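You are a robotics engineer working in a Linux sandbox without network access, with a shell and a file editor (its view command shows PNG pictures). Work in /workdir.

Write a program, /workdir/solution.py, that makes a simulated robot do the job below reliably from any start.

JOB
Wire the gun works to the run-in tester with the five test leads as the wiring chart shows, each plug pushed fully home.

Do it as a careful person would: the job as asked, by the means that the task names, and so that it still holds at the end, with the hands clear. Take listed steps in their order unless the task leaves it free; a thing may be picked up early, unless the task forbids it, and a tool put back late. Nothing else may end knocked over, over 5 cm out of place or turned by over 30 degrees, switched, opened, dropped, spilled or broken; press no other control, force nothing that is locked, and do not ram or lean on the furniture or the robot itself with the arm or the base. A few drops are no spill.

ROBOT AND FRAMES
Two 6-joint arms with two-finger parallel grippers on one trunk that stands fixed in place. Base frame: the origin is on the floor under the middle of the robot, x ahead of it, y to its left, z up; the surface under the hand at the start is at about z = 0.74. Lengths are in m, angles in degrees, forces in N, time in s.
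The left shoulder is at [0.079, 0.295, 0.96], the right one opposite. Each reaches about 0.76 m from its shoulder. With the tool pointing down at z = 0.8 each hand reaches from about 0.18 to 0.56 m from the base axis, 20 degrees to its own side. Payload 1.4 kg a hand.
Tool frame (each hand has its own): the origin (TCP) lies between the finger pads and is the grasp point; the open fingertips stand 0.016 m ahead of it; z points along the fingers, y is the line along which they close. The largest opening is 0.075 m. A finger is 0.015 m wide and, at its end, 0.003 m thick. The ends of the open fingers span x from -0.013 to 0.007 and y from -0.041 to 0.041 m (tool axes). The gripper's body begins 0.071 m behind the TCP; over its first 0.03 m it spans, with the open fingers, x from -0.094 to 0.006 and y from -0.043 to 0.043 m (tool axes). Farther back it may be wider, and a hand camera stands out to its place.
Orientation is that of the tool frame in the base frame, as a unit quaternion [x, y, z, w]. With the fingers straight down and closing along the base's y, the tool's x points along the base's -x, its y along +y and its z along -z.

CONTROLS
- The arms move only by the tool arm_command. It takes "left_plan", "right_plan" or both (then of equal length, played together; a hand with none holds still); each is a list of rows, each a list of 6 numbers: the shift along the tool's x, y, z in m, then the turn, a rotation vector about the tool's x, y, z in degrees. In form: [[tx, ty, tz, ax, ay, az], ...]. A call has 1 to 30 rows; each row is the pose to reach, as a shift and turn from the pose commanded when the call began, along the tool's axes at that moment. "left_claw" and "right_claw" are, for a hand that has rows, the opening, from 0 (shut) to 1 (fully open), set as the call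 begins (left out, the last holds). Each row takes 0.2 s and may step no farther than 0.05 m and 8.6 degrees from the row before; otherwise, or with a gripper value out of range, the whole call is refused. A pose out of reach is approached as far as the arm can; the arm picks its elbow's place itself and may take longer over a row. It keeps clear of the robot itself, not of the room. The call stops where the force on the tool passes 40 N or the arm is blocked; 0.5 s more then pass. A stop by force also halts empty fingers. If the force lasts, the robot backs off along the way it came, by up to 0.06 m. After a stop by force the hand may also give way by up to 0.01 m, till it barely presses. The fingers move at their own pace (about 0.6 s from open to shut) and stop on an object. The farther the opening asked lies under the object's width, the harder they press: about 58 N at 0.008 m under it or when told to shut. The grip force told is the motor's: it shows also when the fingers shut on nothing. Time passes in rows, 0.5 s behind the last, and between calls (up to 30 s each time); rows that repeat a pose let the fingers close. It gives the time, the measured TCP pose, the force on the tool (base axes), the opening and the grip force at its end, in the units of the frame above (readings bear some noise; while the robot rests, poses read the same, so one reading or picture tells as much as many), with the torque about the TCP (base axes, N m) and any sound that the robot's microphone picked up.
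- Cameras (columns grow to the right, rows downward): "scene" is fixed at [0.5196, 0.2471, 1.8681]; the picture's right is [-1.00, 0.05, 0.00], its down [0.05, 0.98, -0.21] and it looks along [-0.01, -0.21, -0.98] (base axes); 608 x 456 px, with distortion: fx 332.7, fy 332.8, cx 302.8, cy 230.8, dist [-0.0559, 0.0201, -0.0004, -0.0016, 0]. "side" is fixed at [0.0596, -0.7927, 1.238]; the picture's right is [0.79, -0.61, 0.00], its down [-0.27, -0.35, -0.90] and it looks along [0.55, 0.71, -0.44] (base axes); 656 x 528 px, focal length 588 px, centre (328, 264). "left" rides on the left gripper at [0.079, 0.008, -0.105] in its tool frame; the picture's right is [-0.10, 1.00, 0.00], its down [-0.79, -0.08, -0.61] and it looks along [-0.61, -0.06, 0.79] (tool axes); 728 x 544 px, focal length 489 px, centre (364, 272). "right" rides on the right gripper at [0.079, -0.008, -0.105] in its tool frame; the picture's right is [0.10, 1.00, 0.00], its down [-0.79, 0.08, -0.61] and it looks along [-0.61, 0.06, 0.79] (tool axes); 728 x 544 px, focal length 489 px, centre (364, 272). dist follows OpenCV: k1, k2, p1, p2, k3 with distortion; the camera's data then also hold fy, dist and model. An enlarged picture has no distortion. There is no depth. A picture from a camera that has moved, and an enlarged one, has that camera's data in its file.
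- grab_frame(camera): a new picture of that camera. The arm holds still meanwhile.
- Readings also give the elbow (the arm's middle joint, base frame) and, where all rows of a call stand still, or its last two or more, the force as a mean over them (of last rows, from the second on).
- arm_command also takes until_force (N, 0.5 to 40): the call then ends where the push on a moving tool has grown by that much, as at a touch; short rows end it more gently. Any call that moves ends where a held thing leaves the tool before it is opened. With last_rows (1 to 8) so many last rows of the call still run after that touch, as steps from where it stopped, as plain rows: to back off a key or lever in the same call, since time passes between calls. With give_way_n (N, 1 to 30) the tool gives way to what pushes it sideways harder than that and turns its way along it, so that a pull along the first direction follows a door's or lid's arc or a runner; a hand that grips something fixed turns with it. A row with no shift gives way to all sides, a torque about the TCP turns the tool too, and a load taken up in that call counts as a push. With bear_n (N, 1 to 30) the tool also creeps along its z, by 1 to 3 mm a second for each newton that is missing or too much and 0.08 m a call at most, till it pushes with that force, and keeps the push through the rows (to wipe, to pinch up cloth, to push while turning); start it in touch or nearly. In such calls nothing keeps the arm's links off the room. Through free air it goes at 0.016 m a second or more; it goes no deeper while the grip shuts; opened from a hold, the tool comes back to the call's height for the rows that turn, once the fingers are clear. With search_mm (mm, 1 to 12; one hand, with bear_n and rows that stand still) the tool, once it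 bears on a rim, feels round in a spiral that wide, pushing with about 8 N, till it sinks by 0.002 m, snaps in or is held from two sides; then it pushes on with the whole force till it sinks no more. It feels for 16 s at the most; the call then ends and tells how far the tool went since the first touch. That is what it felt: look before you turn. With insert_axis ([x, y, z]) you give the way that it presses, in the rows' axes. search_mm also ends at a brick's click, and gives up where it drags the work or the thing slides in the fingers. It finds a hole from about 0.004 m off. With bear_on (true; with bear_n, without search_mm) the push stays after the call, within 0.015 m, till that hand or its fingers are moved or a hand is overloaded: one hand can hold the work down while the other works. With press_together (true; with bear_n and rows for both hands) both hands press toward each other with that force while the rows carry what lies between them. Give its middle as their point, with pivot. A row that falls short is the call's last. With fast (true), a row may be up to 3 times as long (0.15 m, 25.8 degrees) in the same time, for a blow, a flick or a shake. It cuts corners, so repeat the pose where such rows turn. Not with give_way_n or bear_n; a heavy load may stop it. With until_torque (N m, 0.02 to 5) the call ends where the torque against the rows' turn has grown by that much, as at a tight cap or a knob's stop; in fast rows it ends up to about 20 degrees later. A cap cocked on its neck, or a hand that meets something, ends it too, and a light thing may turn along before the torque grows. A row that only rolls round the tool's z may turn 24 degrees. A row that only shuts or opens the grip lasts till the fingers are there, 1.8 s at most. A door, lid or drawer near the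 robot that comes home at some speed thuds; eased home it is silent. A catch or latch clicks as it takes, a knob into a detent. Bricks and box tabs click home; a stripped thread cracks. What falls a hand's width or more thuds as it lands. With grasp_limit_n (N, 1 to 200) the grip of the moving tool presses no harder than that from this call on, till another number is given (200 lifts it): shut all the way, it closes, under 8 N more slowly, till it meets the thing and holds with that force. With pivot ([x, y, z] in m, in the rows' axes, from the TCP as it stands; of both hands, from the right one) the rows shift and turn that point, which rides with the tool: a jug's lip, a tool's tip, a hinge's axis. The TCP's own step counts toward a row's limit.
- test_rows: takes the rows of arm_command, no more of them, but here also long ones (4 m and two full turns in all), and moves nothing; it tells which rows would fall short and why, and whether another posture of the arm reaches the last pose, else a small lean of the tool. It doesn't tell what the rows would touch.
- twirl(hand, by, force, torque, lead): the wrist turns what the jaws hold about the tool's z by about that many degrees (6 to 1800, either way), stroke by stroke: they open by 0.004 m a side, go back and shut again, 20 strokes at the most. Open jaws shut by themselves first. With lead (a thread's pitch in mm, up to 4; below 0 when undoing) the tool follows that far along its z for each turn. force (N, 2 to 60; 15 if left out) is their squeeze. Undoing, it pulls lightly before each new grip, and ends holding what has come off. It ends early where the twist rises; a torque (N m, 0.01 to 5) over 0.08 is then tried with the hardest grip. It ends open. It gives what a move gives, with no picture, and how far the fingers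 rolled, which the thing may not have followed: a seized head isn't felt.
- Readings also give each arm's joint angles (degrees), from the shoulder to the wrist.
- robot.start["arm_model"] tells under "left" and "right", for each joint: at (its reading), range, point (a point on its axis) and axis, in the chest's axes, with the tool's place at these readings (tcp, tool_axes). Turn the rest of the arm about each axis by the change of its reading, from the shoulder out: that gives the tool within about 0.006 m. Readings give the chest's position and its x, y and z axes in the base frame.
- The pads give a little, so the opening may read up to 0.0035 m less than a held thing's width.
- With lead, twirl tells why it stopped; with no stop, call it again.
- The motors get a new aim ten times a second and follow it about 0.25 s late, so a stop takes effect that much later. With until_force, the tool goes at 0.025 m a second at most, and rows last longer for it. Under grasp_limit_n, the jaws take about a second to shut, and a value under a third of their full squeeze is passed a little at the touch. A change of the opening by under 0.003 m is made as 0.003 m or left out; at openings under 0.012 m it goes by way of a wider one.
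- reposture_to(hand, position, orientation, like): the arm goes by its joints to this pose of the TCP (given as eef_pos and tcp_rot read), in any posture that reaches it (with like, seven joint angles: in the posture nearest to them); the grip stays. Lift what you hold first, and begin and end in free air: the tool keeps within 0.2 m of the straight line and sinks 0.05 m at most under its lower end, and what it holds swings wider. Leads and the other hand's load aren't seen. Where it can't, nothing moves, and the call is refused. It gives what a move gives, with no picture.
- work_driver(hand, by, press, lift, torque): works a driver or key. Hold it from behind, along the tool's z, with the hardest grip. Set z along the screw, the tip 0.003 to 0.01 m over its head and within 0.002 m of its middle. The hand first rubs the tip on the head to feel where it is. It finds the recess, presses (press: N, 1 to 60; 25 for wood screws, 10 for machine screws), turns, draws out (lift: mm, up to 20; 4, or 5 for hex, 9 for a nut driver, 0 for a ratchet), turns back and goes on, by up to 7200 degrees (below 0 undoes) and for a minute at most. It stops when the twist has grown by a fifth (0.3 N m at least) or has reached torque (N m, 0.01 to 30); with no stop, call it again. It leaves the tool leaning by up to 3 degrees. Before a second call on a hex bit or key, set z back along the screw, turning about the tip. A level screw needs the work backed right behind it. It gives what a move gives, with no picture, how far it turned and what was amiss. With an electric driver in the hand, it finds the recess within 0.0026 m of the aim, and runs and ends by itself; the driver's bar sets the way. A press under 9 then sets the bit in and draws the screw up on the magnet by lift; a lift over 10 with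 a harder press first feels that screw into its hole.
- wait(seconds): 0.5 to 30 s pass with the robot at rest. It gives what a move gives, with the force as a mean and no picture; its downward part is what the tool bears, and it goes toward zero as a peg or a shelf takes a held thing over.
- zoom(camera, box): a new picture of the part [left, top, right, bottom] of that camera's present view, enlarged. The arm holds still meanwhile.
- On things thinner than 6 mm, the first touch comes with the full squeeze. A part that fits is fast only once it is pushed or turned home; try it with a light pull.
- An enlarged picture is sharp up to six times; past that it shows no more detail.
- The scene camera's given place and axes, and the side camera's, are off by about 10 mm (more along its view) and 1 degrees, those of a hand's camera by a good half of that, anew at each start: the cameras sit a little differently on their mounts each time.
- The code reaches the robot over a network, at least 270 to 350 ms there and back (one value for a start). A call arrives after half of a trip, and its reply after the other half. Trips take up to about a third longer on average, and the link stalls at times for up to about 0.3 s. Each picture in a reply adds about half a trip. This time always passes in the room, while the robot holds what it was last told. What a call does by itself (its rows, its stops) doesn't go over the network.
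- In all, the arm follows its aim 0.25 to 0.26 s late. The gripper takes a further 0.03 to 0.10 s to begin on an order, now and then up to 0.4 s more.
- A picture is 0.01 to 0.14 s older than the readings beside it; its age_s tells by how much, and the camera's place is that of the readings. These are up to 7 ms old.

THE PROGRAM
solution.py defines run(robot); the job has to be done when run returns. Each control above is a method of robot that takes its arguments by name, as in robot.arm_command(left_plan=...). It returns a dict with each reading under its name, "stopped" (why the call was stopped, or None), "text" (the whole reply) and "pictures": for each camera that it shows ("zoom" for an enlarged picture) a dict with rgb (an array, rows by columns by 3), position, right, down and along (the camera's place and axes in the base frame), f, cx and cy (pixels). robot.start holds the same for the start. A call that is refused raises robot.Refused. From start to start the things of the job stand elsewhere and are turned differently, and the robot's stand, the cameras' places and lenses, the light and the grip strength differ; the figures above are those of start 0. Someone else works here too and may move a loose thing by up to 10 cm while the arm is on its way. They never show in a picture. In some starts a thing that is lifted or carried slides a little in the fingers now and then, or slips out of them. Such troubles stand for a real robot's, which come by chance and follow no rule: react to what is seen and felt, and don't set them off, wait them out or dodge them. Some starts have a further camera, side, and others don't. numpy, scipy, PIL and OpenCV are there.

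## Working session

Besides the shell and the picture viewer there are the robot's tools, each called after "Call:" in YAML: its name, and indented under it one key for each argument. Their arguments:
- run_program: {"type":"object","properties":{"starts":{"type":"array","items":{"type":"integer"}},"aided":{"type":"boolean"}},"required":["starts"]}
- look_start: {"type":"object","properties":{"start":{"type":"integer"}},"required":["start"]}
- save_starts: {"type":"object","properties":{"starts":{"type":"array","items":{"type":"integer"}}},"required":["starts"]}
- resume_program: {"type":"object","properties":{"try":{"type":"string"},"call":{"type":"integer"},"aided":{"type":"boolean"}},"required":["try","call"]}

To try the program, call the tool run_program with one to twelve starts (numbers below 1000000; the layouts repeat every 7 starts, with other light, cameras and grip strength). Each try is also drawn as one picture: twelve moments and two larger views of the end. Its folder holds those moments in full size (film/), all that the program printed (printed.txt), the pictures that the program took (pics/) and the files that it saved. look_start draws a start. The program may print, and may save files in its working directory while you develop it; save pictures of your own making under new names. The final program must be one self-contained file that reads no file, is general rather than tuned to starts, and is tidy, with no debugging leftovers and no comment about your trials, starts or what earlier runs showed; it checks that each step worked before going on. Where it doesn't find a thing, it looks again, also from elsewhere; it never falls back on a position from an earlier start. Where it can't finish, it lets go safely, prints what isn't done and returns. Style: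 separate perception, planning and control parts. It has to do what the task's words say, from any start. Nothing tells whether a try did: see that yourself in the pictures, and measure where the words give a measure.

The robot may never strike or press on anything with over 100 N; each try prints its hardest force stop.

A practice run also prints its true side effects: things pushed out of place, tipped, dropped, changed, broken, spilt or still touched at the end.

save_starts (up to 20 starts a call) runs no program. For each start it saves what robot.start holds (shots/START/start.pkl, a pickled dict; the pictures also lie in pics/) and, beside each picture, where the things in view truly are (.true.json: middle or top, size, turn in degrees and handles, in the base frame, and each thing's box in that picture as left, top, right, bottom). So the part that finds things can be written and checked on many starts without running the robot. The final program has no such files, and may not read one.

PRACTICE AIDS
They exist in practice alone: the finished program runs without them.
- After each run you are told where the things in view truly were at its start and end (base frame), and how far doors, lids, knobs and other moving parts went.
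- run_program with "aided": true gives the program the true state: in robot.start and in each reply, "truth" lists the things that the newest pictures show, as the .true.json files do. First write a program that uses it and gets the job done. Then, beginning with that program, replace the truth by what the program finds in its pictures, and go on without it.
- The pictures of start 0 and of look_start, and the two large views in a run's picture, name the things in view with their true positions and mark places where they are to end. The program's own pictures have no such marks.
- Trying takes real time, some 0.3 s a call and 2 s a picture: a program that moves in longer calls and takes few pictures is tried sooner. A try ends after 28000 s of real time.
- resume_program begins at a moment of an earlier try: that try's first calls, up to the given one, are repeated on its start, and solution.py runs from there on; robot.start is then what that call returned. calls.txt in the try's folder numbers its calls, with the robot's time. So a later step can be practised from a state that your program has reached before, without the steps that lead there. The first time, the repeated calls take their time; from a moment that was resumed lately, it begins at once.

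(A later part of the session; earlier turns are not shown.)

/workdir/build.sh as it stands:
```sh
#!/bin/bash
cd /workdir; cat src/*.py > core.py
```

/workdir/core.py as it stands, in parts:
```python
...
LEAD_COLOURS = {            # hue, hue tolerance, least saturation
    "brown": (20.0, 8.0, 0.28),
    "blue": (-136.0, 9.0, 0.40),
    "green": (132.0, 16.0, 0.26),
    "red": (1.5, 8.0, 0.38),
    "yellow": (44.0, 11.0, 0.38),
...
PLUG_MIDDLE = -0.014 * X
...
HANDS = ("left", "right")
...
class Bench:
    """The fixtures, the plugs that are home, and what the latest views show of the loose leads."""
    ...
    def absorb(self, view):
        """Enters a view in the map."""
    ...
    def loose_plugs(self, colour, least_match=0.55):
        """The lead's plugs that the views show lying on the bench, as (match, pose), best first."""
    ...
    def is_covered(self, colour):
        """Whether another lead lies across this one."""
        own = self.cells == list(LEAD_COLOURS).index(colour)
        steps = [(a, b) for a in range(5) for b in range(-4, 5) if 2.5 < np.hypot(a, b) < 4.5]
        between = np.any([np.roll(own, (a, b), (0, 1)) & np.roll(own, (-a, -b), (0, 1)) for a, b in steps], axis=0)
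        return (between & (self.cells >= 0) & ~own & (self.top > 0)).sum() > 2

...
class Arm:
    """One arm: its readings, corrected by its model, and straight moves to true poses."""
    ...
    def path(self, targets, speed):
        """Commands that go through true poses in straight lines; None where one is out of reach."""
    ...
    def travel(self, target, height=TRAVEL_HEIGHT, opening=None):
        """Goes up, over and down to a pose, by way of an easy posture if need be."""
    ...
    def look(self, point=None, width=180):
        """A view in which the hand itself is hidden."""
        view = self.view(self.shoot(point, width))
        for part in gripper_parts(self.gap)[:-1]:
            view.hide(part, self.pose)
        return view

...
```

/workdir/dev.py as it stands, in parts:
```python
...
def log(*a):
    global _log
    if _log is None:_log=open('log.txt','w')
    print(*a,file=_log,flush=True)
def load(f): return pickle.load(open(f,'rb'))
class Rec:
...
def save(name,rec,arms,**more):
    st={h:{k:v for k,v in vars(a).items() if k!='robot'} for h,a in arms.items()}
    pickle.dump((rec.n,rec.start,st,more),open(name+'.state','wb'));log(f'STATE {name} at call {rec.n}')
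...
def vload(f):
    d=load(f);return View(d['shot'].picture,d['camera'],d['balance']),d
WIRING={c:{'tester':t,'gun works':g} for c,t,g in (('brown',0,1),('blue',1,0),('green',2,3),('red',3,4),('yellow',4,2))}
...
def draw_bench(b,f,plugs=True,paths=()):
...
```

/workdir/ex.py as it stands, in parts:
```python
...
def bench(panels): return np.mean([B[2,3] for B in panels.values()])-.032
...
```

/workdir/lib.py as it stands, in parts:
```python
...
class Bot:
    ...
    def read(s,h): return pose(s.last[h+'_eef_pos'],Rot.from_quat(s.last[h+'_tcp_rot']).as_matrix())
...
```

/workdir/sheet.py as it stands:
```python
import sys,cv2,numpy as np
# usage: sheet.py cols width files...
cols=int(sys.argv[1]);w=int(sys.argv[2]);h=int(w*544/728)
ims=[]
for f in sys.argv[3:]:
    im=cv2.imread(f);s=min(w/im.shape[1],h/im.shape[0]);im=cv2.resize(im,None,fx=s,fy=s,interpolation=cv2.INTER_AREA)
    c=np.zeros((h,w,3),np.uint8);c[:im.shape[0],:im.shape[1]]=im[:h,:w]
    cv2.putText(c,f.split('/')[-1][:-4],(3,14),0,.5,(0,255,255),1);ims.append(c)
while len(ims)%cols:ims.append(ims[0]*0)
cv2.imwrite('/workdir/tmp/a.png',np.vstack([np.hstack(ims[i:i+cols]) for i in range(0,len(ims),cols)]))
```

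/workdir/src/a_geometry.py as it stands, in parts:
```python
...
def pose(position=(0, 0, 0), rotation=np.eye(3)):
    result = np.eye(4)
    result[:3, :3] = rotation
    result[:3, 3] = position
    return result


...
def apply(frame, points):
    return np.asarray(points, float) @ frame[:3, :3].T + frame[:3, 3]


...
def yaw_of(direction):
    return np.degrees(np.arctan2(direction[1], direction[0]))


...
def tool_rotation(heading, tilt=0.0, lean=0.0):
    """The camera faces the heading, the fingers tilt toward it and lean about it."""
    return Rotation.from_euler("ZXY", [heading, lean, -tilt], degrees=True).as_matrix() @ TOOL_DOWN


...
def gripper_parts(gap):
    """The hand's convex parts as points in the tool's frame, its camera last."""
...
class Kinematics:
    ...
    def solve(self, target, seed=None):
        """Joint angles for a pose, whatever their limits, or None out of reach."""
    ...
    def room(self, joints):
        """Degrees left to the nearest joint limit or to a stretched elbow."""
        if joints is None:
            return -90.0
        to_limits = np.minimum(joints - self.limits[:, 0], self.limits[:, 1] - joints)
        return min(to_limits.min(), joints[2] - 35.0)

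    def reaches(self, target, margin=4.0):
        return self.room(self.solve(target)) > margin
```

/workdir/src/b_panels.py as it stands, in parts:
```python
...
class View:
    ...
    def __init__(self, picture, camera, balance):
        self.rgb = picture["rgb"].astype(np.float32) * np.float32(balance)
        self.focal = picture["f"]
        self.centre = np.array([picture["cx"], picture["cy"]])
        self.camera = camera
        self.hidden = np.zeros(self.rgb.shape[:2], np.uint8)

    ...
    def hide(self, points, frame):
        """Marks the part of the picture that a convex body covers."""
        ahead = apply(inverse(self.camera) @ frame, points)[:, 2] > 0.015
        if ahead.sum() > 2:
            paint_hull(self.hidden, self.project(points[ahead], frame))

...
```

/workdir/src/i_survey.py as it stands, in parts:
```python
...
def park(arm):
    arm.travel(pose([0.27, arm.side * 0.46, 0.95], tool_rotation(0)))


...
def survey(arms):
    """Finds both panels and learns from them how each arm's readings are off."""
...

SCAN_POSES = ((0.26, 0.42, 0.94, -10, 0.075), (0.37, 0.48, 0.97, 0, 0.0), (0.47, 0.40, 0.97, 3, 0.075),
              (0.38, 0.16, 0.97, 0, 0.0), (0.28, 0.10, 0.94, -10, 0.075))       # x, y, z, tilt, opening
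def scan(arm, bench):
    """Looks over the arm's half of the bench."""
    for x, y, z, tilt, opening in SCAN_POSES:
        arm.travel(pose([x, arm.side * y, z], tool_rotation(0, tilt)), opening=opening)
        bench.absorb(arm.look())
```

```bash
cd /workdir && cat dev.py && cat solution.py && cat ins.py
```

```text
"""Development harness: logs calls, stores shots, saves and restores state."""
import pickle,os,time,re,traceback
import core
from core import *
np.set_printoptions(precision=4,suppress=True,linewidth=200)
MM=np.array([1e3,1e3,1e3,57.3,57.3,57.3])
_log=None
def log(*a):
    global _log
    if _log is None:_log=open('log.txt','w')
    print(*a,file=_log,flush=True)
def load(f): return pickle.load(open(f,'rb'))
class Rec:
    def __init__(s,r,start=None):
        s.r=r;s.start=start or r.start;s.Refused=r.Refused;s.n=0;s.last=r.start;s.pics=0;s.truth=None
    def __getattr__(s,name):
        def call(**kw):
            s.n+=1;rep=getattr(s.r,name)(**kw)
            if 'time_s' in rep and 'left_eef_pos' in rep: s.last=rep
            if rep.get('truth'): s.truth=rep['truth']
            return rep
        return call
_play=Arm.play
def play(s,commands,opening=None,**o):
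    ok=_play(s,commands,opening,**o);r=s.robot.last;P=s.pose;e=pose_error(s.read,commands[-1])*MM
    log(f"  c{s.robot.n} t={r['time_s']} {s.hand[0]} n={len(commands)} {P[:3,3]} {tool_angles(P[:3,:3]).round(1)} e={e.round(1)} F={s.force} gap={s.gap} g={r[s.hand+'_grip_force']} {o or ''}"+('' if ok else ' || '+str(r['stopped']))+''.join(' || '+l for l in r['text'].split('\n') if re.search('sound|click|thud|heard|went since|short',l)))
    return ok
Arm.play=play
_shoot=Arm.shoot
def shoot(s,*a):
    shot=_shoot(s,*a);k=s.robot.pics;s.robot.pics+=1
    pickle.dump(dict(shot=shot,camera=s.model.camera(shot),tool=s.pose,mount=s.model.mount,balance=s.balance,truth=getattr(s.robot,'truth',None)),open(f'p{k:03d}.pkl','wb'))
    cv2.imwrite(f'p{k:03d}.jpg',shot.picture['rgb'][:,:,::-1]);log(f'  c{s.robot.n} picture {k}')
    return shot
Arm.shoot=shoot
def fixed(rec,cam,point=None,w=200):
    if point is None: p=rec.grab_frame(camera=cam)['pictures'][cam]
    else:
        p=rec.start['pictures'][cam];u,v=View(p,reported_camera(p),1).project(point);H,W=p['rgb'].shape[:2];h=w*H/W
        u=np.clip(u,w/2,W-w/2);v=np.clip(v,h/2,H-h/2);p=rec.zoom(camera=cam,box=[int(u-w/2),int(v-h/2),int(u+w/2),int(v+h/2)])['pictures']['zoom']
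    k=rec.pics;rec.pics+=1;cv2.imwrite(f'p{k:03d}.jpg',p['rgb'][:,:,::-1]);log(f'  c{rec.n} picture {k} {cam}')
def save(name,rec,arms,**more):
    st={h:{k:v for k,v in vars(a).items() if k!='robot'} for h,a in arms.items()}
    pickle.dump((rec.n,rec.start,st,more),open(name+'.state','wb'));log(f'STATE {name} at call {rec.n}')
def restore(robot,f):
    n,start,st,more=load(f);rec=Rec(robot,start);rec.n=n;arms={}
    for h in HANDS:
        a=arms[h]=Arm.__new__(Arm);a.effort=np.zeros(6);a.sounds='';a.frame=start['pictures'][h];vars(a).update(st[h]);a.robot=rec
    return rec,arms,more
def vload(f):
    d=load(f);return View(d['shot'].picture,d['camera'],d['balance']),d
WIRING={c:{'tester':t,'gun works':g} for c,t,g in (('brown',0,1),('blue',1,0),('green',2,3),('red',3,4),('yellow',4,2))}
PAL=np.array([(0,0,0),(150,150,150),(230,230,230),(30,70,130),(255,60,0),(0,170,0),(0,0,255),(0,220,255)],np.uint8)
def draw_bench(b,f,plugs=True,paths=()):
    im=PAL[b.cells+3].copy();im[b.top==0]//=3;im=cv2.resize(im,None,fx=1.5,fy=1.5,interpolation=cv2.INTER_NEAREST)
    px=lambda p:tuple(np.int32((np.asarray(p)[:2]-PLACES[0,0])/CELL*1.5)[::-1].tolist())
    for (n,c),L in list(b.found.items()):
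        if n==0:
            for s,P in b.loose_plugs(c) if plugs else []: cv2.arrowedLine(im,px(apply(P,[-.03,0,0])),px(apply(P,[.03,0,0])),(255,0,255),1,cv2.LINE_AA)
    for path in paths:
        for a,c in zip(path,path[1:]): cv2.arrowedLine(im,px(a),px(c),(255,255,0),1,cv2.LINE_AA,0,.08)
    cv2.imwrite(f,im[::-1,::-1])
import sys; sys.path.insert(0,'/workdir')
from dev import *
def run(robot):
    rec=Rec(robot);arms={h:Arm(rec,h) for h in HANDS}
    panels=survey(arms);b=Bench(panels,WIRING)
    save('survey',rec,arms,panels=panels)
    for h in HANDS: scan(arms[h],b);park(arms[h])
    for c in LEAD_COLOURS: log(c,b.is_covered(c),[(round(s,2),apply(P,PLUG_MIDDLE)[:2],round(yaw_of(P[:,0]))) for s,P in b.loose_plugs(c)])
    draw_bench(b,'map.png');pickle.dump(b,open('bench.pkl','wb'))
    log(rec.test_rows(left_plan=[[0,0,.02,0,0,0],[.2,0,.1,0,0,0],[-.6,0,0,0,0,0]]))
from hold import *
K=np.array([80,75,65,10.5,10,9.])
TIP=PIN_LENGTH*X
def jac(arm,point):
    T,A,P=arm.kinematics.chain(arm.joints);point=apply(T@inverse(arm.pose),point)
    return np.c_[np.cross(A,point-P),A].T
def cmd_joints(arm):
    T=arm.kinematics.chain(arm.joints)[0]
    return arm.kinematics.solve(T@inverse(arm.read)@arm.commanded,arm.joints)
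def wrench(arm,point):
    return np.linalg.solve(jac(arm,point).T,K*np.radians(cmd_joints(arm)-arm.joints))
def step(arm,point,shift=np.zeros(6),force=np.zeros(3),rows=2):
    J=jac(arm,point);dq=np.degrees(np.linalg.solve(J,shift)+J[:3].T@force/K)
    q=cmd_joints(arm);F=arm.read@inverse(arm.kinematics.chain(arm.joints)[0])
    base=arm.commanded@inverse(arm.kinematics.chain(q)[0])
    n=max(rows,int(np.abs(dq).max()/3)+1)
    c=[base@arm.kinematics.chain(q+dq*s)[0] for s in np.arange(1,n+1)/n]
    return arm.play(c+c[-1:])
def measure(arm,kind,B,H,k):
    v=arm.look();B2,n=fit_panel(v,kind,B,.004,.02)
    z=zoom_at(arm,apply(arm.pose@H,PLUG_MIDDLE),180)
    P,sh,_=fit_held(z,arm.pose@H,(.001,.0007,.001,.02,.05,.015))
    H2=inverse(arm.pose)@P;S=B2@pose(SOCKET_OFFSETS[k]*Y)
    log('   MEASURE panel',n,pose_error(B2,B)*MM,'plug',round(sh,2),pose_error(inverse(H)@H2,np.eye(4))*MM,'tip',(pose_error(inverse(S)@P@pose(TIP),np.eye(4))*MM).round(2))
    return B2,H2
def ff_rows(arm,point,shift=np.zeros(6),force=np.zeros(3),n=8):
    J=jac(arm,point);dq=np.degrees(np.linalg.solve(J,shift)+J[:3].T@force/K)
    q=cmd_joints(arm);base=arm.commanded@inverse(arm.kinematics.chain(q)[0])
    return [base@arm.kinematics.chain(q+dq*s)[0] for s in np.arange(1,n+1)/n]
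```

```bash
cd /workdir && export OMP_NUM_THREADS=1 && python3 - <<'E'
import re
s=open('src/i_survey.py').read()
s=s.replace("(0.47, 0.40, 0.97, 3, 0.075)","(0.45, 0.40, 0.96, 8, 0.075)")
s=s.replace("""        arm.travel(pose([x, arm.side * y, z], tool_rotation(0, tilt)), opening=opening)
        bench.absorb(arm.look())""","""        target = pose([x, arm.side * y, z], tool_rotation(0, tilt))
        if arm.kinematics.reaches(target):
            arm.travel(target, opening=opening)
            bench.absorb(arm.look())
""")
open('src/i_survey.py','w').write(s)
E
./build.sh; cat > tmp/chk.py <<'E'
import sys; sys.path.insert(0,'/workdir')
from dev import *
for k in range(7):
    n,start,st,more=load(f'runs/016_start{k}/survey.state')
    print(k,[[round(st[h]['kinematics'].room(st[h]['kinematics'].solve(pose([x,st[h]['side']*y,z],tool_rotation(0,t)))),1) for x,y,z,t,o in SCAN_POSES] for h in HANDS])
E
python3 tmp/chk.py
cat > solution.py <<'E'
import sys; sys.path.insert(0,'/workdir')
from dev import *
def run(robot):
  try:
    rec=Rec(robot);arms={h:Arm(rec,h) for h in HANDS}
    panels=survey(arms);b=Bench(panels,WIRING)
    save('survey',rec,arms,panels=panels)
    for h in HANDS: scan(arms[h],b);park(arms[h])
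    save('scan',rec,arms,panels=panels)
    for c in LEAD_COLOURS: log(c,b.is_covered(c),[(round(s,2),apply(P,PLUG_MIDDLE)[:2],round(yaw_of(P[:,0]))) for s,P in b.loose_plugs(c)])
    draw_bench(b,'map.png')
  except Exception: log(traceback.format_exc())
E
```

```text
0 [[np.float64(14.4), np.float64(7.7), np.float64(14.8), np.float64(8.6), np.float64(11.9)], [np.float64(14.4), np.float64(7.7), np.float64(14.8), np.float64(8.5), np.float64(11.9)]]
1 [[np.float64(14.3), np.float64(7.6), np.float64(14.7), np.float64(8.5), np.float64(11.8)], [np.float64(14.3), np.float64(7.6), np.float64(14.7), np.float64(8.5), np.float64(11.9)]]
2 [[np.float64(14.4), np.float64(7.7), np.float64(14.8), np.float64(8.6), np.float64(11.9)], [np.float64(14.4), np.float64(7.7), np.float64(14.8), np.float64(8.6), np.float64(11.9)]]
3 [[np.float64(14.4), np.float64(7.7), np.float64(14.8), np.float64(8.6), np.float64(11.9)], [np.float64(14.4), np.float64(7.7), np.float64(14.8), np.float64(8.6), np.float64(11.9)]]
4 [[np.float64(14.3), np.float64(7.6), np.float64(14.7), np.float64(8.5), np.float64(11.9)], [np.float64(14.3), np.float64(7.6), np.float64(14.7), np.float64(8.5), np.float64(11.9)]]
5 [[np.float64(14.3), np.float64(7.6), np.float64(14.7), np.float64(8.5), np.float64(11.9)], [np.float64(14.3), np.float64(7.6), np.float64(14.7), np.float64(8.5), np.float64(11.8)]]
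6 [[np.float64(14.3), np.float64(7.6), np.float64(14.7), np.float64(8.5), np.float64(11.9)], [np.float64(14.3), np.float64(7.6), np.float64(14.7), np.float64(8.5), np.float64(11.9)]]
```

Call:
run_program:
  starts: [0,1,2,3,4,5,6]

```text
start 0: the program ran to its end; ended at 130 s after 78 calls; force stops 0; side effects: none; picture: runs/017_start0/film.png
truly, at the start (base frame, m): brown test lead middle [0.541, -0.326, 0.743]; brown plug middle [0.388, -0.349, 0.747], turned 36.0 degrees; brown plug middle [0.388, -0.301, 0.747], turned 40.0 degrees; blue test lead middle [0.532, 0.314, 0.749]; blue plug middle [0.389, 0.269, 0.747], turned 49.0 degrees; blue plug middle [0.378, 0.316, 0.747], turned 11.0 degrees; green test lead middle [0.62, 0.291, 0.743]; green plug middle [0.465, 0.284, 0.747], turned 59.0 degrees; green plug middle [0.471, 0.332, 0.747], turned 52.0 degrees; red test lead middle [0.546, -0.43, 0.743]; red plug middle [0.392, -0.436, 0.747], turned -27.0 degrees; red plug middle [0.397, -0.388, 0.747], turned -69.0 degrees; yellow test lead middle [0.63, 0.448, 0.743]; yellow plug middle [0.48, 0.416, 0.747], turned 3.0 degrees; yellow plug middle [0.477, 0.464, 0.747], turned -59.0 degrees; wiring chart middle [0.692, 0.004, 0.907], turned -89.0 degrees
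truly, at the end (base frame, m): brown test lead middle [0.541, -0.326, 0.743]; brown plug middle [0.388, -0.349, 0.747], turned 36.0 degrees; brown plug middle [0.388, -0.301, 0.747], turned 40.0 degrees; blue test lead middle [0.532, 0.314, 0.749]; blue plug middle [0.389, 0.269, 0.747], turned 49.0 degrees; blue plug middle [0.378, 0.316, 0.747], turned 11.0 degrees; green test lead middle [0.62, 0.291, 0.743]; green plug middle [0.465, 0.284, 0.747], turned 59.0 degrees; green plug middle [0.471, 0.332, 0.747], turned 52.0 degrees; red test lead middle [0.546, -0.43, 0.743]; red plug middle [0.392, -0.436, 0.747], turned -27.0 degrees; red plug middle [0.397, -0.388, 0.747], turned -69.0 degrees; yellow test lead middle [0.63, 0.448, 0.743]; yellow plug middle [0.48, 0.416, 0.747], turned 3.0 degrees; yellow plug middle [0.477, 0.464, 0.747], turned -59.0 degrees

start 1: the program ran to its end; ended at 130 s after 78 calls; force stops 0; side effects: none; picture: runs/017_start1/film.png
truly, at the start (base frame, m): brown test lead middle [0.588, -0.315, 0.743]; brown plug middle [0.441, -0.362, 0.747], turned 45.0 degrees; brown plug middle [0.433, -0.315, 0.747], turned 49.0 degrees; blue test lead middle [0.534, 0.293, 0.743]; blue plug middle [0.43, 0.186, 0.747], turned -42.0 degrees; blue plug middle [0.429, 0.234, 0.747], turned -5.0 degrees; green test lead middle [0.581, 0.413, 0.743]; green plug middle [0.438, 0.356, 0.747], turned 50.0 degrees; green plug middle [0.427, 0.403, 0.747], turned 54.0 degrees; red test lead middle [0.526, -0.542, 0.743]; red plug middle [0.389, -0.473, 0.747], turned 33.0 degrees; red plug middle [0.417, -0.434, 0.747], turned -72.0 degrees; yellow test lead middle [0.522, 0.527, 0.743]; yellow plug middle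 [0.381, 0.464, 0.747], turned 15.0 degrees; yellow plug middle [0.368, 0.51, 0.747], turned -47.0 degrees
truly, at the end (base frame, m): brown test lead middle [0.588, -0.315, 0.743]; brown plug middle [0.441, -0.362, 0.747], turned 45.0 degrees; brown plug middle [0.433, -0.315, 0.747], turned 49.0 degrees; blue test lead middle [0.534, 0.293, 0.743]; blue plug middle [0.43, 0.186, 0.747], turned -42.0 degrees; blue plug middle [0.429, 0.234, 0.747], turned -5.0 degrees; green test lead middle [0.581, 0.413, 0.743]; green plug middle [0.438, 0.356, 0.747], turned 50.0 degrees; green plug middle [0.427, 0.403, 0.747], turned 54.0 degrees; red test lead middle [0.526, -0.542, 0.743]; red plug middle [0.389, -0.473, 0.747], turned 33.0 degrees; red plug middle [0.417, -0.434, 0.747], turned -72.0 degrees; yellow test lead middle [0.522, 0.527, 0.743]; yellow plug middle [0.381, 0.464, 0.747], turned 15.0 degrees; yellow plug middle [0.368, 0.51, 0.747], turned -47.0 degrees

start 2: the program ran to its end; ended at 131 s after 78 calls; force stops 0; side effects: none; picture: runs/017_start2/film.png
truly, at the start (base frame, m): brown test lead middle [0.493, -0.415, 0.744]; brown plug middle [0.361, -0.371, 0.747], turned -52.0 degrees; brown plug middle [0.384, -0.329, 0.747], turned -39.0 degrees; blue test lead middle [0.566, 0.3, 0.743]; blue plug middle [0.406, 0.311, 0.747], turned 83.0 degrees; blue plug middle [0.43, 0.356, 0.747], turned -10.0 degrees; green test lead middle [0.678, 0.343, 0.743]; green plug middle [0.529, 0.302, 0.747], turned 20.0 degrees; green plug middle [0.524, 0.36, 0.747], turned 68.0 degrees; red test lead middle [0.688, -0.357, 0.743]; red plug middle [0.572, -0.459, 0.747], turned 65.0 degrees; red plug middle [0.546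, -0.419, 0.747], turned -137.0 degrees; yellow test lead middle [0.536, 0.412, 0.743]; yellow plug middle [0.381, 0.44, 0.747], turned -57.0 degrees; yellow plug middle [0.408, 0.48, 0.747], turned -9.0 degrees
truly, at the end (base frame, m): brown test lead middle [0.493, -0.415, 0.744]; brown plug middle [0.361, -0.371, 0.747], turned -52.0 degrees; brown plug middle [0.384, -0.329, 0.747], turned -39.0 degrees; blue test lead middle [0.566, 0.3, 0.743]; blue plug middle [0.406, 0.311, 0.747], turned 83.0 degrees; blue plug middle [0.43, 0.356, 0.747], turned -10.0 degrees; green test lead middle [0.678, 0.343, 0.743]; green plug middle [0.529, 0.302, 0.747], turned 20.0 degrees; green plug middle [0.524, 0.36, 0.747], turned 68.0 degrees; red test lead middle [0.688, -0.357, 0.743]; red plug middle [0.572, -0.459, 0.747], turned 65.0 degrees; red plug middle [0.546, -0.419, 0.747], turned -137.0 degrees; yellow test lead middle [0.536, 0.412, 0.743]; yellow plug middle [0.381, 0.44, 0.747], turned -57.0 degrees; yellow plug middle [0.408, 0.48, 0.747], turned -9.0 degrees

start 3: the program ran to its end; ended at 127 s after 78 calls; force stops 0; side effects: none; picture: runs/017_start3/film.png
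truly, at the start (base frame, m): brown test lead middle [0.571, -0.321, 0.743]; brown plug middle [0.42, -0.353, 0.747], turned 39.0 degrees; brown plug middle [0.418, -0.305, 0.747], turned 43.0 degrees; blue test lead middle [0.571, 0.308, 0.743]; blue plug middle [0.418, 0.323, 0.747], turned 7.0 degrees; blue plug middle [0.43, 0.37, 0.747], turned 64.0 degrees; green test lead middle [0.68, 0.399, 0.744]; green plug middle [0.527, 0.371, 0.747], turned 114.0 degrees; green plug middle [0.528, 0.419, 0.747], turned 18.0 degrees; red test lead middle [0.656, -0.408, 0.743]; red plug middle [0.532, -0.5, 0.747], turned 7.0 degrees; red plug middle [0.51, -0.457, 0.747], turned -35.0 degrees; yellow test lead middle [0.616, 0.459, 0.743]; yellow plug middle [0.465, 0.484, 0.747], turned -25.0 degrees; yellow plug middle [0.478, 0.53, 0.747], turned -109.0 degrees
truly, at the end (base frame, m): brown test lead middle [0.571, -0.321, 0.743]; brown plug middle [0.42, -0.353, 0.747], turned 39.0 degrees; brown plug middle [0.418, -0.305, 0.747], turned 43.0 degrees; blue test lead middle [0.571, 0.308, 0.743]; blue plug middle [0.418, 0.323, 0.747], turned 7.0 degrees; blue plug middle [0.43, 0.37, 0.747], turned 64.0 degrees; green test lead middle [0.68, 0.399, 0.744]; green plug middle [0.527, 0.371, 0.747], turned 114.0 degrees; green plug middle [0.528, 0.419, 0.747], turned 18.0 degrees; red test lead middle [0.656, -0.408, 0.743]; red plug middle [0.532, -0.5, 0.747], turned 7.0 degrees; red plug middle [0.51, -0.457, 0.747], turned -35.0 degrees; yellow test lead middle [0.616, 0.459, 0.743]; yellow plug middle [0.465, 0.484, 0.747], turned -25.0 degrees; yellow plug middle [0.478, 0.53, 0.747], turned -109.0 degrees

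start 4: the program ran to its end; ended at 128 s after 78 calls; force stops 0; side effects: none; picture: runs/017_start4/film.png
truly, at the start (base frame, m): brown test lead middle [0.572, -0.324, 0.743]; brown plug middle [0.429, -0.337, 0.747], turned -23.0 degrees; brown plug middle [0.418, -0.29, 0.747], turned 113.0 degrees; blue test lead middle [0.535, 0.282, 0.744]; blue plug middle [0.379, 0.269, 0.747], turned -128.0 degrees; blue plug middle [0.401, 0.312, 0.747], turned -3.0 degrees; green test lead middle [0.557, 0.35, 0.743]; green plug middle [0.407, 0.385, 0.747], turned 26.0 degrees; green plug middle [0.425, 0.43, 0.747], turned 19.0 degrees; red test lead middle [0.587, -0.445, 0.743]; red plug middle [0.442, -0.499, 0.747], turned -9.0 degrees; red plug middle [0.433, -0.452, 0.747], turned -51.0 degrees; yellow test lead middle [0.622, 0.45, 0.743]; yellow plug middle [0.485, 0.521, 0.747], turned -36.0 degrees; yellow plug middle [0.513, 0.56, 0.747], turned -99.0 degrees
truly, at the end (base frame, m): brown test lead middle [0.572, -0.324, 0.743]; brown plug middle [0.429, -0.337, 0.747], turned -23.0 degrees; brown plug middle [0.418, -0.29, 0.747], turned 113.0 degrees; blue test lead middle [0.535, 0.282, 0.744]; blue plug middle [0.379, 0.269, 0.747], turned -128.0 degrees; blue plug middle [0.401, 0.312, 0.747], turned -3.0 degrees; green test lead middle [0.557, 0.35, 0.743]; green plug middle [0.407, 0.385, 0.747], turned 26.0 degrees; green plug middle [0.425, 0.43, 0.747], turned 19.0 degrees; red test lead middle [0.587, -0.445, 0.743]; red plug middle [0.442, -0.499, 0.747], turned -9.0 degrees; red plug middle [0.433, -0.452, 0.747], turned -51.0 degrees; yellow test lead middle [0.622, 0.45, 0.743]; yellow plug middle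 [0.485, 0.521, 0.747], turned -36.0 degrees; yellow plug middle [0.513, 0.56, 0.747], turned -99.0 degrees

start 5: the program ran to its end; ended at 128 s after 78 calls; force stops 0; side effects: none; picture: runs/017_start5/film.png
truly, at the start (base frame, m): brown test lead middle [0.557, -0.385, 0.743]; brown plug middle [0.406, -0.357, 0.747], turned 65.0 degrees; brown plug middle [0.421, -0.313, 0.747], turned 83.0 degrees; blue test lead middle [0.538, 0.199, 0.773]; blue plug middle [0.413, 0.241, 0.747], turned 74.0 degrees; blue plug middle [0.435, 0.284, 0.747], turned -42.0 degrees; green test lead middle [0.638, 0.323, 0.743]; green plug middle [0.484, 0.333, 0.747], turned 24.0 degrees; green plug middle [0.495, 0.38, 0.747], turned 28.0 degrees; red test lead middle [0.604, -0.435, 0.743]; red plug middle [0.459, -0.489, 0.747], turned 170.0 degrees; red plug middle [0.451, -0.443, 0.747], turned -6.0 degrees; yellow test lead middle [0.522, 0.546, 0.743]; yellow plug middle [0.377, 0.493, 0.747], turned 11.0 degrees; yellow plug middle [0.368, 0.54, 0.747], turned -51.0 degrees
truly, at the end (base frame, m): brown test lead middle [0.557, -0.385, 0.743]; brown plug middle [0.406, -0.357, 0.747], turned 65.0 degrees; brown plug middle [0.421, -0.313, 0.747], turned 83.0 degrees; blue test lead middle [0.538, 0.199, 0.773]; blue plug middle [0.413, 0.241, 0.747], turned 74.0 degrees; blue plug middle [0.435, 0.284, 0.747], turned -42.0 degrees; green test lead middle [0.638, 0.323, 0.743]; green plug middle [0.484, 0.333, 0.747], turned 24.0 degrees; green plug middle [0.495, 0.38, 0.747], turned 28.0 degrees; red test lead middle [0.604, -0.435, 0.743]; red plug middle [0.459, -0.489, 0.747], turned 170.0 degrees; red plug middle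 [0.451, -0.443, 0.747], turned -6.0 degrees; yellow test lead middle [0.522, 0.546, 0.743]; yellow plug middle [0.377, 0.493, 0.747], turned 11.0 degrees; yellow plug middle [0.368, 0.54, 0.747], turned -51.0 degrees

start 6: the program ran to its end; ended at 127 s after 78 calls; force stops 0; side effects: none; picture: runs/017_start6/film.png
truly, at the start (base frame, m): brown test lead middle [0.644, -0.363, 0.743]; brown plug middle [0.49, -0.355, 0.747], turned 46.0 degrees; brown plug middle [0.5, -0.308, 0.747], turned 166.0 degrees; blue test lead middle [0.517, 0.29, 0.743]; blue plug middle [0.419, 0.177, 0.747], turned -52.0 degrees; blue plug middle [0.42, 0.225, 0.747], turned -1.0 degrees; green test lead middle [0.553, 0.428, 0.743]; green plug middle [0.435, 0.329, 0.747], turned 36.0 degrees; green plug middle [0.409, 0.37, 0.747], turned -156.0 degrees; red test lead middle [0.513, -0.281, 0.773]; red plug middle [0.381, -0.337, 0.747], turned 53.0 degrees; red plug middle [0.375, -0.29, 0.747], turned 70.0 degrees; yellow test lead middle [0.544, 0.536, 0.743]; yellow plug middle [0.398, 0.483, 0.747], turned -152.0 degrees; yellow plug middle [0.39, 0.531, 0.747], turned -32.0 degrees; wiring chart middle [0.678, 0.004, 0.907], turned -95.0 degrees
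truly, at the end (base frame, m): brown test lead middle [0.644, -0.363, 0.743]; brown plug middle [0.49, -0.355, 0.747], turned 46.0 degrees; brown plug middle [0.5, -0.308, 0.747], turned 166.0 degrees; blue test lead middle [0.517, 0.29, 0.743]; blue plug middle [0.419, 0.177, 0.747], turned -52.0 degrees; blue plug middle [0.42, 0.225, 0.747], turned -1.0 degrees; green test lead middle [0.553, 0.428, 0.743]; green plug middle [0.435, 0.329, 0.747], turned 36.0 degrees; green plug middle [0.409, 0.37, 0.747], turned -156.0 degrees; red test lead middle [0.513, -0.281, 0.773]; red plug middle [0.381, -0.337, 0.747], turned 53.0 degrees; red plug middle [0.375, -0.29, 0.747], turned 70.0 degrees; yellow test lead middle [0.544, 0.536, 0.743]; yellow plug middle [0.398, 0.483, 0.747], turned -152.0 degrees; yellow plug middle [0.39, 0.531, 0.747], turned -32.0 degrees
```

```bash
cd /workdir && for k in 0 1 2 3 4 5 6; do echo == $k; grep -v '^  c' runs/017_start$k/log.txt | sed 's/np.float64//g;s/np.float32//g;s/array//g'; done; python3 sheet.py 2 1700 runs/017_start{0,1,2,3}/map.png
```

```text
== 0
STATE survey at call 56
STATE scan at call 78
brown False [((0.86), ([ 0.3803, -0.3475]), -180), ((0.83), ([ 0.3803, -0.3   ]), -180)]
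blue False [((0.97), ([0.3661, 0.3214]), -166), ((0.96), ([0.3768, 0.2751]), -166)]
green True [((0.63), ([0.452 , 0.2909]), 174)]
red False [((0.95), ([ 0.3847, -0.4334]), 174), ((0.93), ([ 0.3901, -0.3861]), 173)]
yellow False [((0.96), ([0.4673, 0.4201]), -177), ((0.9), ([0.4632, 0.4684]), -176)]
== 1
STATE survey at call 56
STATE scan at call 78
brown True [((0.85), ([ 0.4414, -0.3555]), -169), ((0.84), ([ 0.4334, -0.3087]), -169)]
blue False [((0.91), ([0.4248, 0.2423]), -177), ((0.83), ([0.4237, 0.1916]), -177)]
green True [((0.94), ([0.4315, 0.3638]), -166), ((0.91), ([0.4205, 0.4099]), -166)]
red True [((0.94), ([ 0.4189, -0.4301]), 144), ((0.94), ([ 0.3918, -0.4691]), 144)]
yellow False [((0.94), ([0.3741, 0.4696]), -163), ((0.92), ([0.3609, 0.5154]), -164)]
== 2
STATE survey at call 56
STATE scan at call 78
brown False [((0.92), ([ 0.3684, -0.3359]), 150), ((0.86), ([ 0.3449, -0.3774]), 151)]
blue False [((0.87), ([0.402 , 0.3025]), 167), ((0.84), ([0.4274, 0.3464]), 176)]
green False [((0.85), ([0.522 , 0.2956]), -180), ((0.83), ([0.5194, 0.3522]), 179)]
red True [((0.92), ([ 0.5278, -0.4265]), -149), ((0.89), ([ 0.5522, -0.4667]), -149)]
yellow False [((0.95), ([0.3791, 0.4337]), 144), ((0.94), ([0.4069, 0.4723]), 144)]
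== 3
STATE survey at call 56
STATE scan at call 78
brown False [((0.89), ([ 0.408 , -0.3543]), -177), ((0.87), ([ 0.4058, -0.3067]), -177)]
blue False [((0.87), ([0.4218, 0.3658]), 165), ((0.87), ([0.4094, 0.3198]), 165)]
green False [((0.84), ([0.5186, 0.4163]), 178), ((0.78), ([0.5152, 0.3701]), -179)]
red False [((0.9), ([ 0.4974, -0.4598]), -153), ((0.89), ([ 0.5191, -0.502 ]), -153)]
yellow True [((0.94), ([0.4563, 0.481 ]), 167), ((0.92), ([0.4688, 0.5263]), 161)]
== 4
STATE survey at call 56
STATE scan at call 78
brown False [((0.86), ([ 0.4116, -0.2875]), -168), ((0.86), ([ 0.4213, -0.3339]), -168)]
blue False [((0.92), ([0.3972, 0.3114]), 152), ((0.91), ([0.3751, 0.2668]), 152)]
green True [((0.93), ([0.4023, 0.3868]), 157), ((0.92), ([0.4206, 0.4306]), 156)]
red False [((0.9), ([ 0.4334, -0.4976]), -168), ((0.89), ([ 0.4242, -0.4508]), -169)]
yellow False [((0.98), ([0.4812, 0.5192]), 143), ((0.98), ([0.5094, 0.5571]), 143)]
== 5
STATE survey at call 56
STATE scan at call 78
brown True [((0.88), ([ 0.4173, -0.3047]), 164), ((0.87), ([ 0.4038, -0.349 ]), 170)]
blue False [((0.89), ([0.3939, 0.2492]), 155), ((0.88), ([0.4134, 0.2924]), 155)]
green False [((0.91), ([0.462 , 0.3471]), 169), ((0.9), ([0.4713, 0.3936]), 169)]
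red True [((0.9), ([ 0.4501, -0.4328]), -170), ((0.9), ([ 0.4595, -0.4775]), -166)]
yellow False [((0.93), ([0.3388, 0.55  ]), -168), ((0.83), ([0.3508, 0.5045]), -167)]
== 6
STATE survey at call 56
STATE scan at call 78
brown False [((0.9), ([ 0.4851, -0.3147]), 167), ((0.85), ([ 0.4751, -0.3602]), 168)]
blue False [((0.91), ([0.4119, 0.1756]), 179), ((0.87), ([0.4133, 0.2231]), 178)]
green False [((0.97), ([0.4275, 0.3308]), -148), ((0.94), ([0.4025, 0.3706]), -148)]
red False [((0.96), ([ 0.3611, -0.2958]), -174), ((0.94), ([ 0.3667, -0.3428]), -174)]
yellow False [((0.97), ([0.3866, 0.5297]), -171), ((0.97), ([0.3938, 0.4826]), -171)]
```

View /workdir/tmp/a.png

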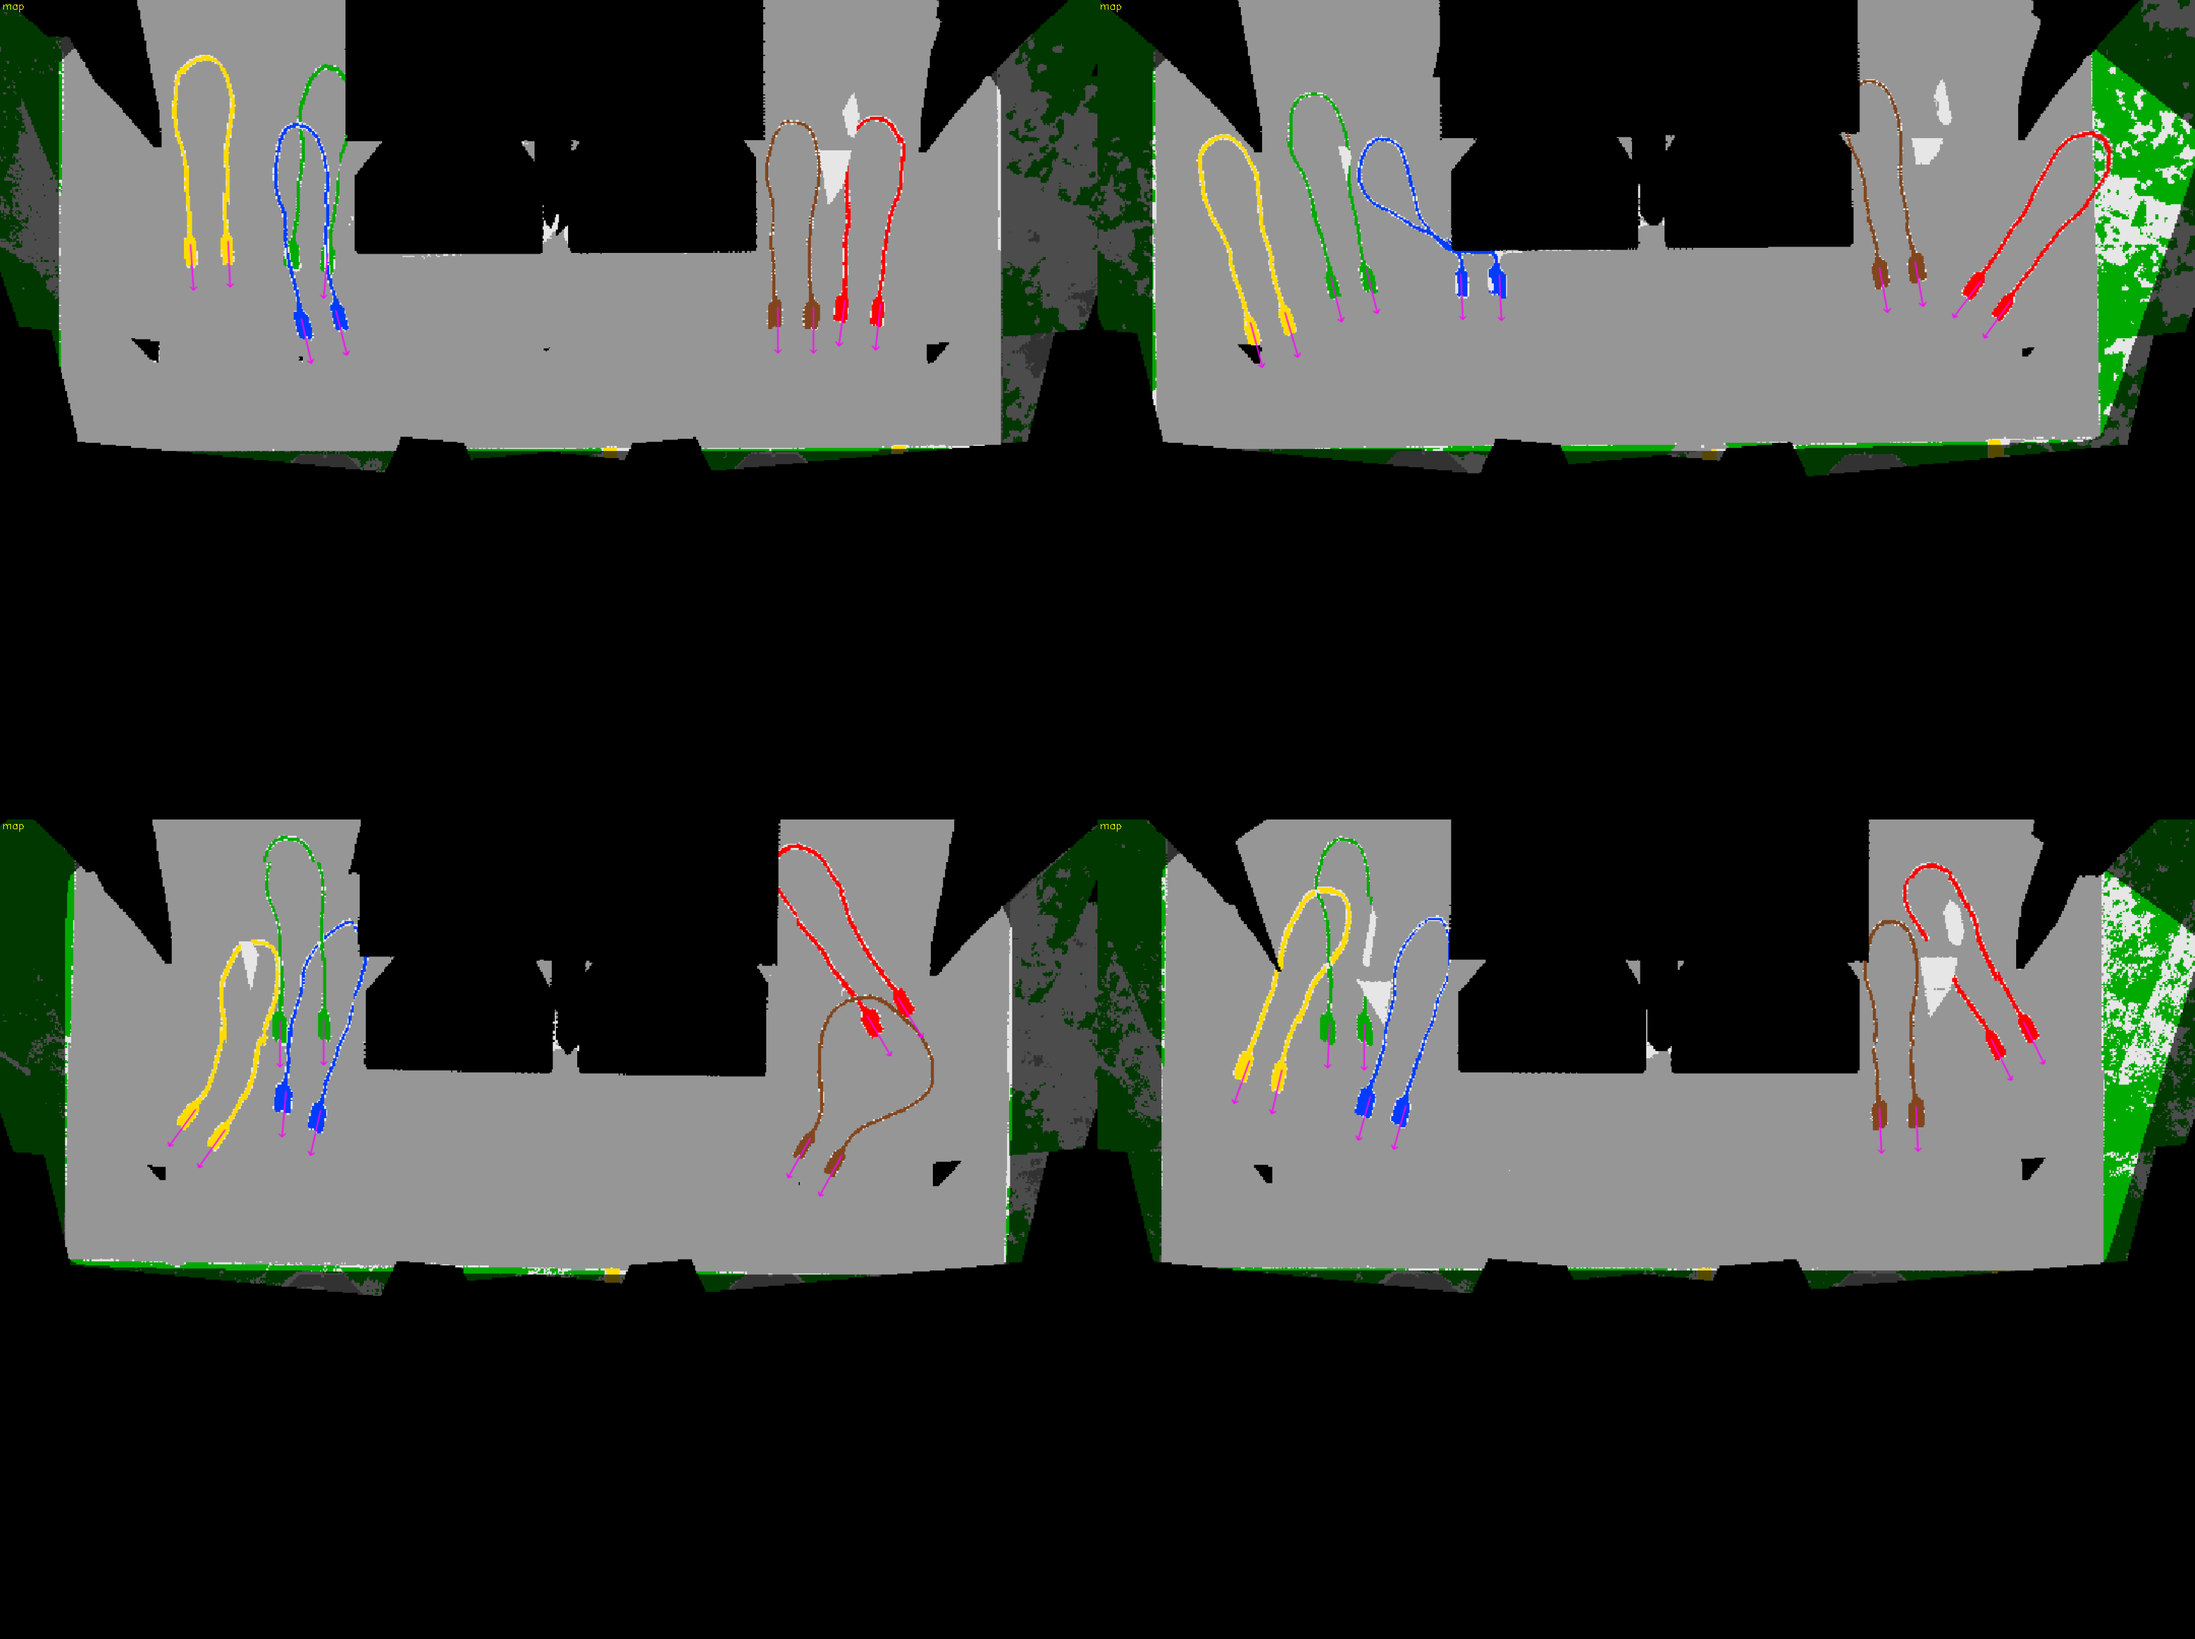

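```bash
cd /workdir && export OMP_NUM_THREADS=1 && cat > tmp/m.py <<'E'
import sys; sys.path.insert(0,'/workdir')
from dev import *
import glob
d0=sys.argv[1];out=[]
for k in sys.argv[2:]:
    v,d=vload(f'{d0}/p{int(k):03d}.pkl')
    for part in gripper_parts(d['shot'].gap)[:-1]: v.hide(part,d['tool'])
    im=np.clip(v.rgb,0,255).astype(np.uint8)[:,:,::-1].copy()
    cs,_=cv2.findContours(v.hidden,cv2.RETR_LIST,cv2.CHAIN_APPROX_NONE);cv2.drawContours(im,cs,-1,(255,0,255),1)
    cv2.imwrite(f'tmp/m{k}.png',im)
E
ls runs/017_start3/*.pkl | tail -11 | head -1; python3 tmp/m.py runs/017_start3 31 32 33 34; python3 sheet.py 2 700 tmp/m3{1,2,3,4}.png
```

```text
runs/017_start3/p025.pkl
```

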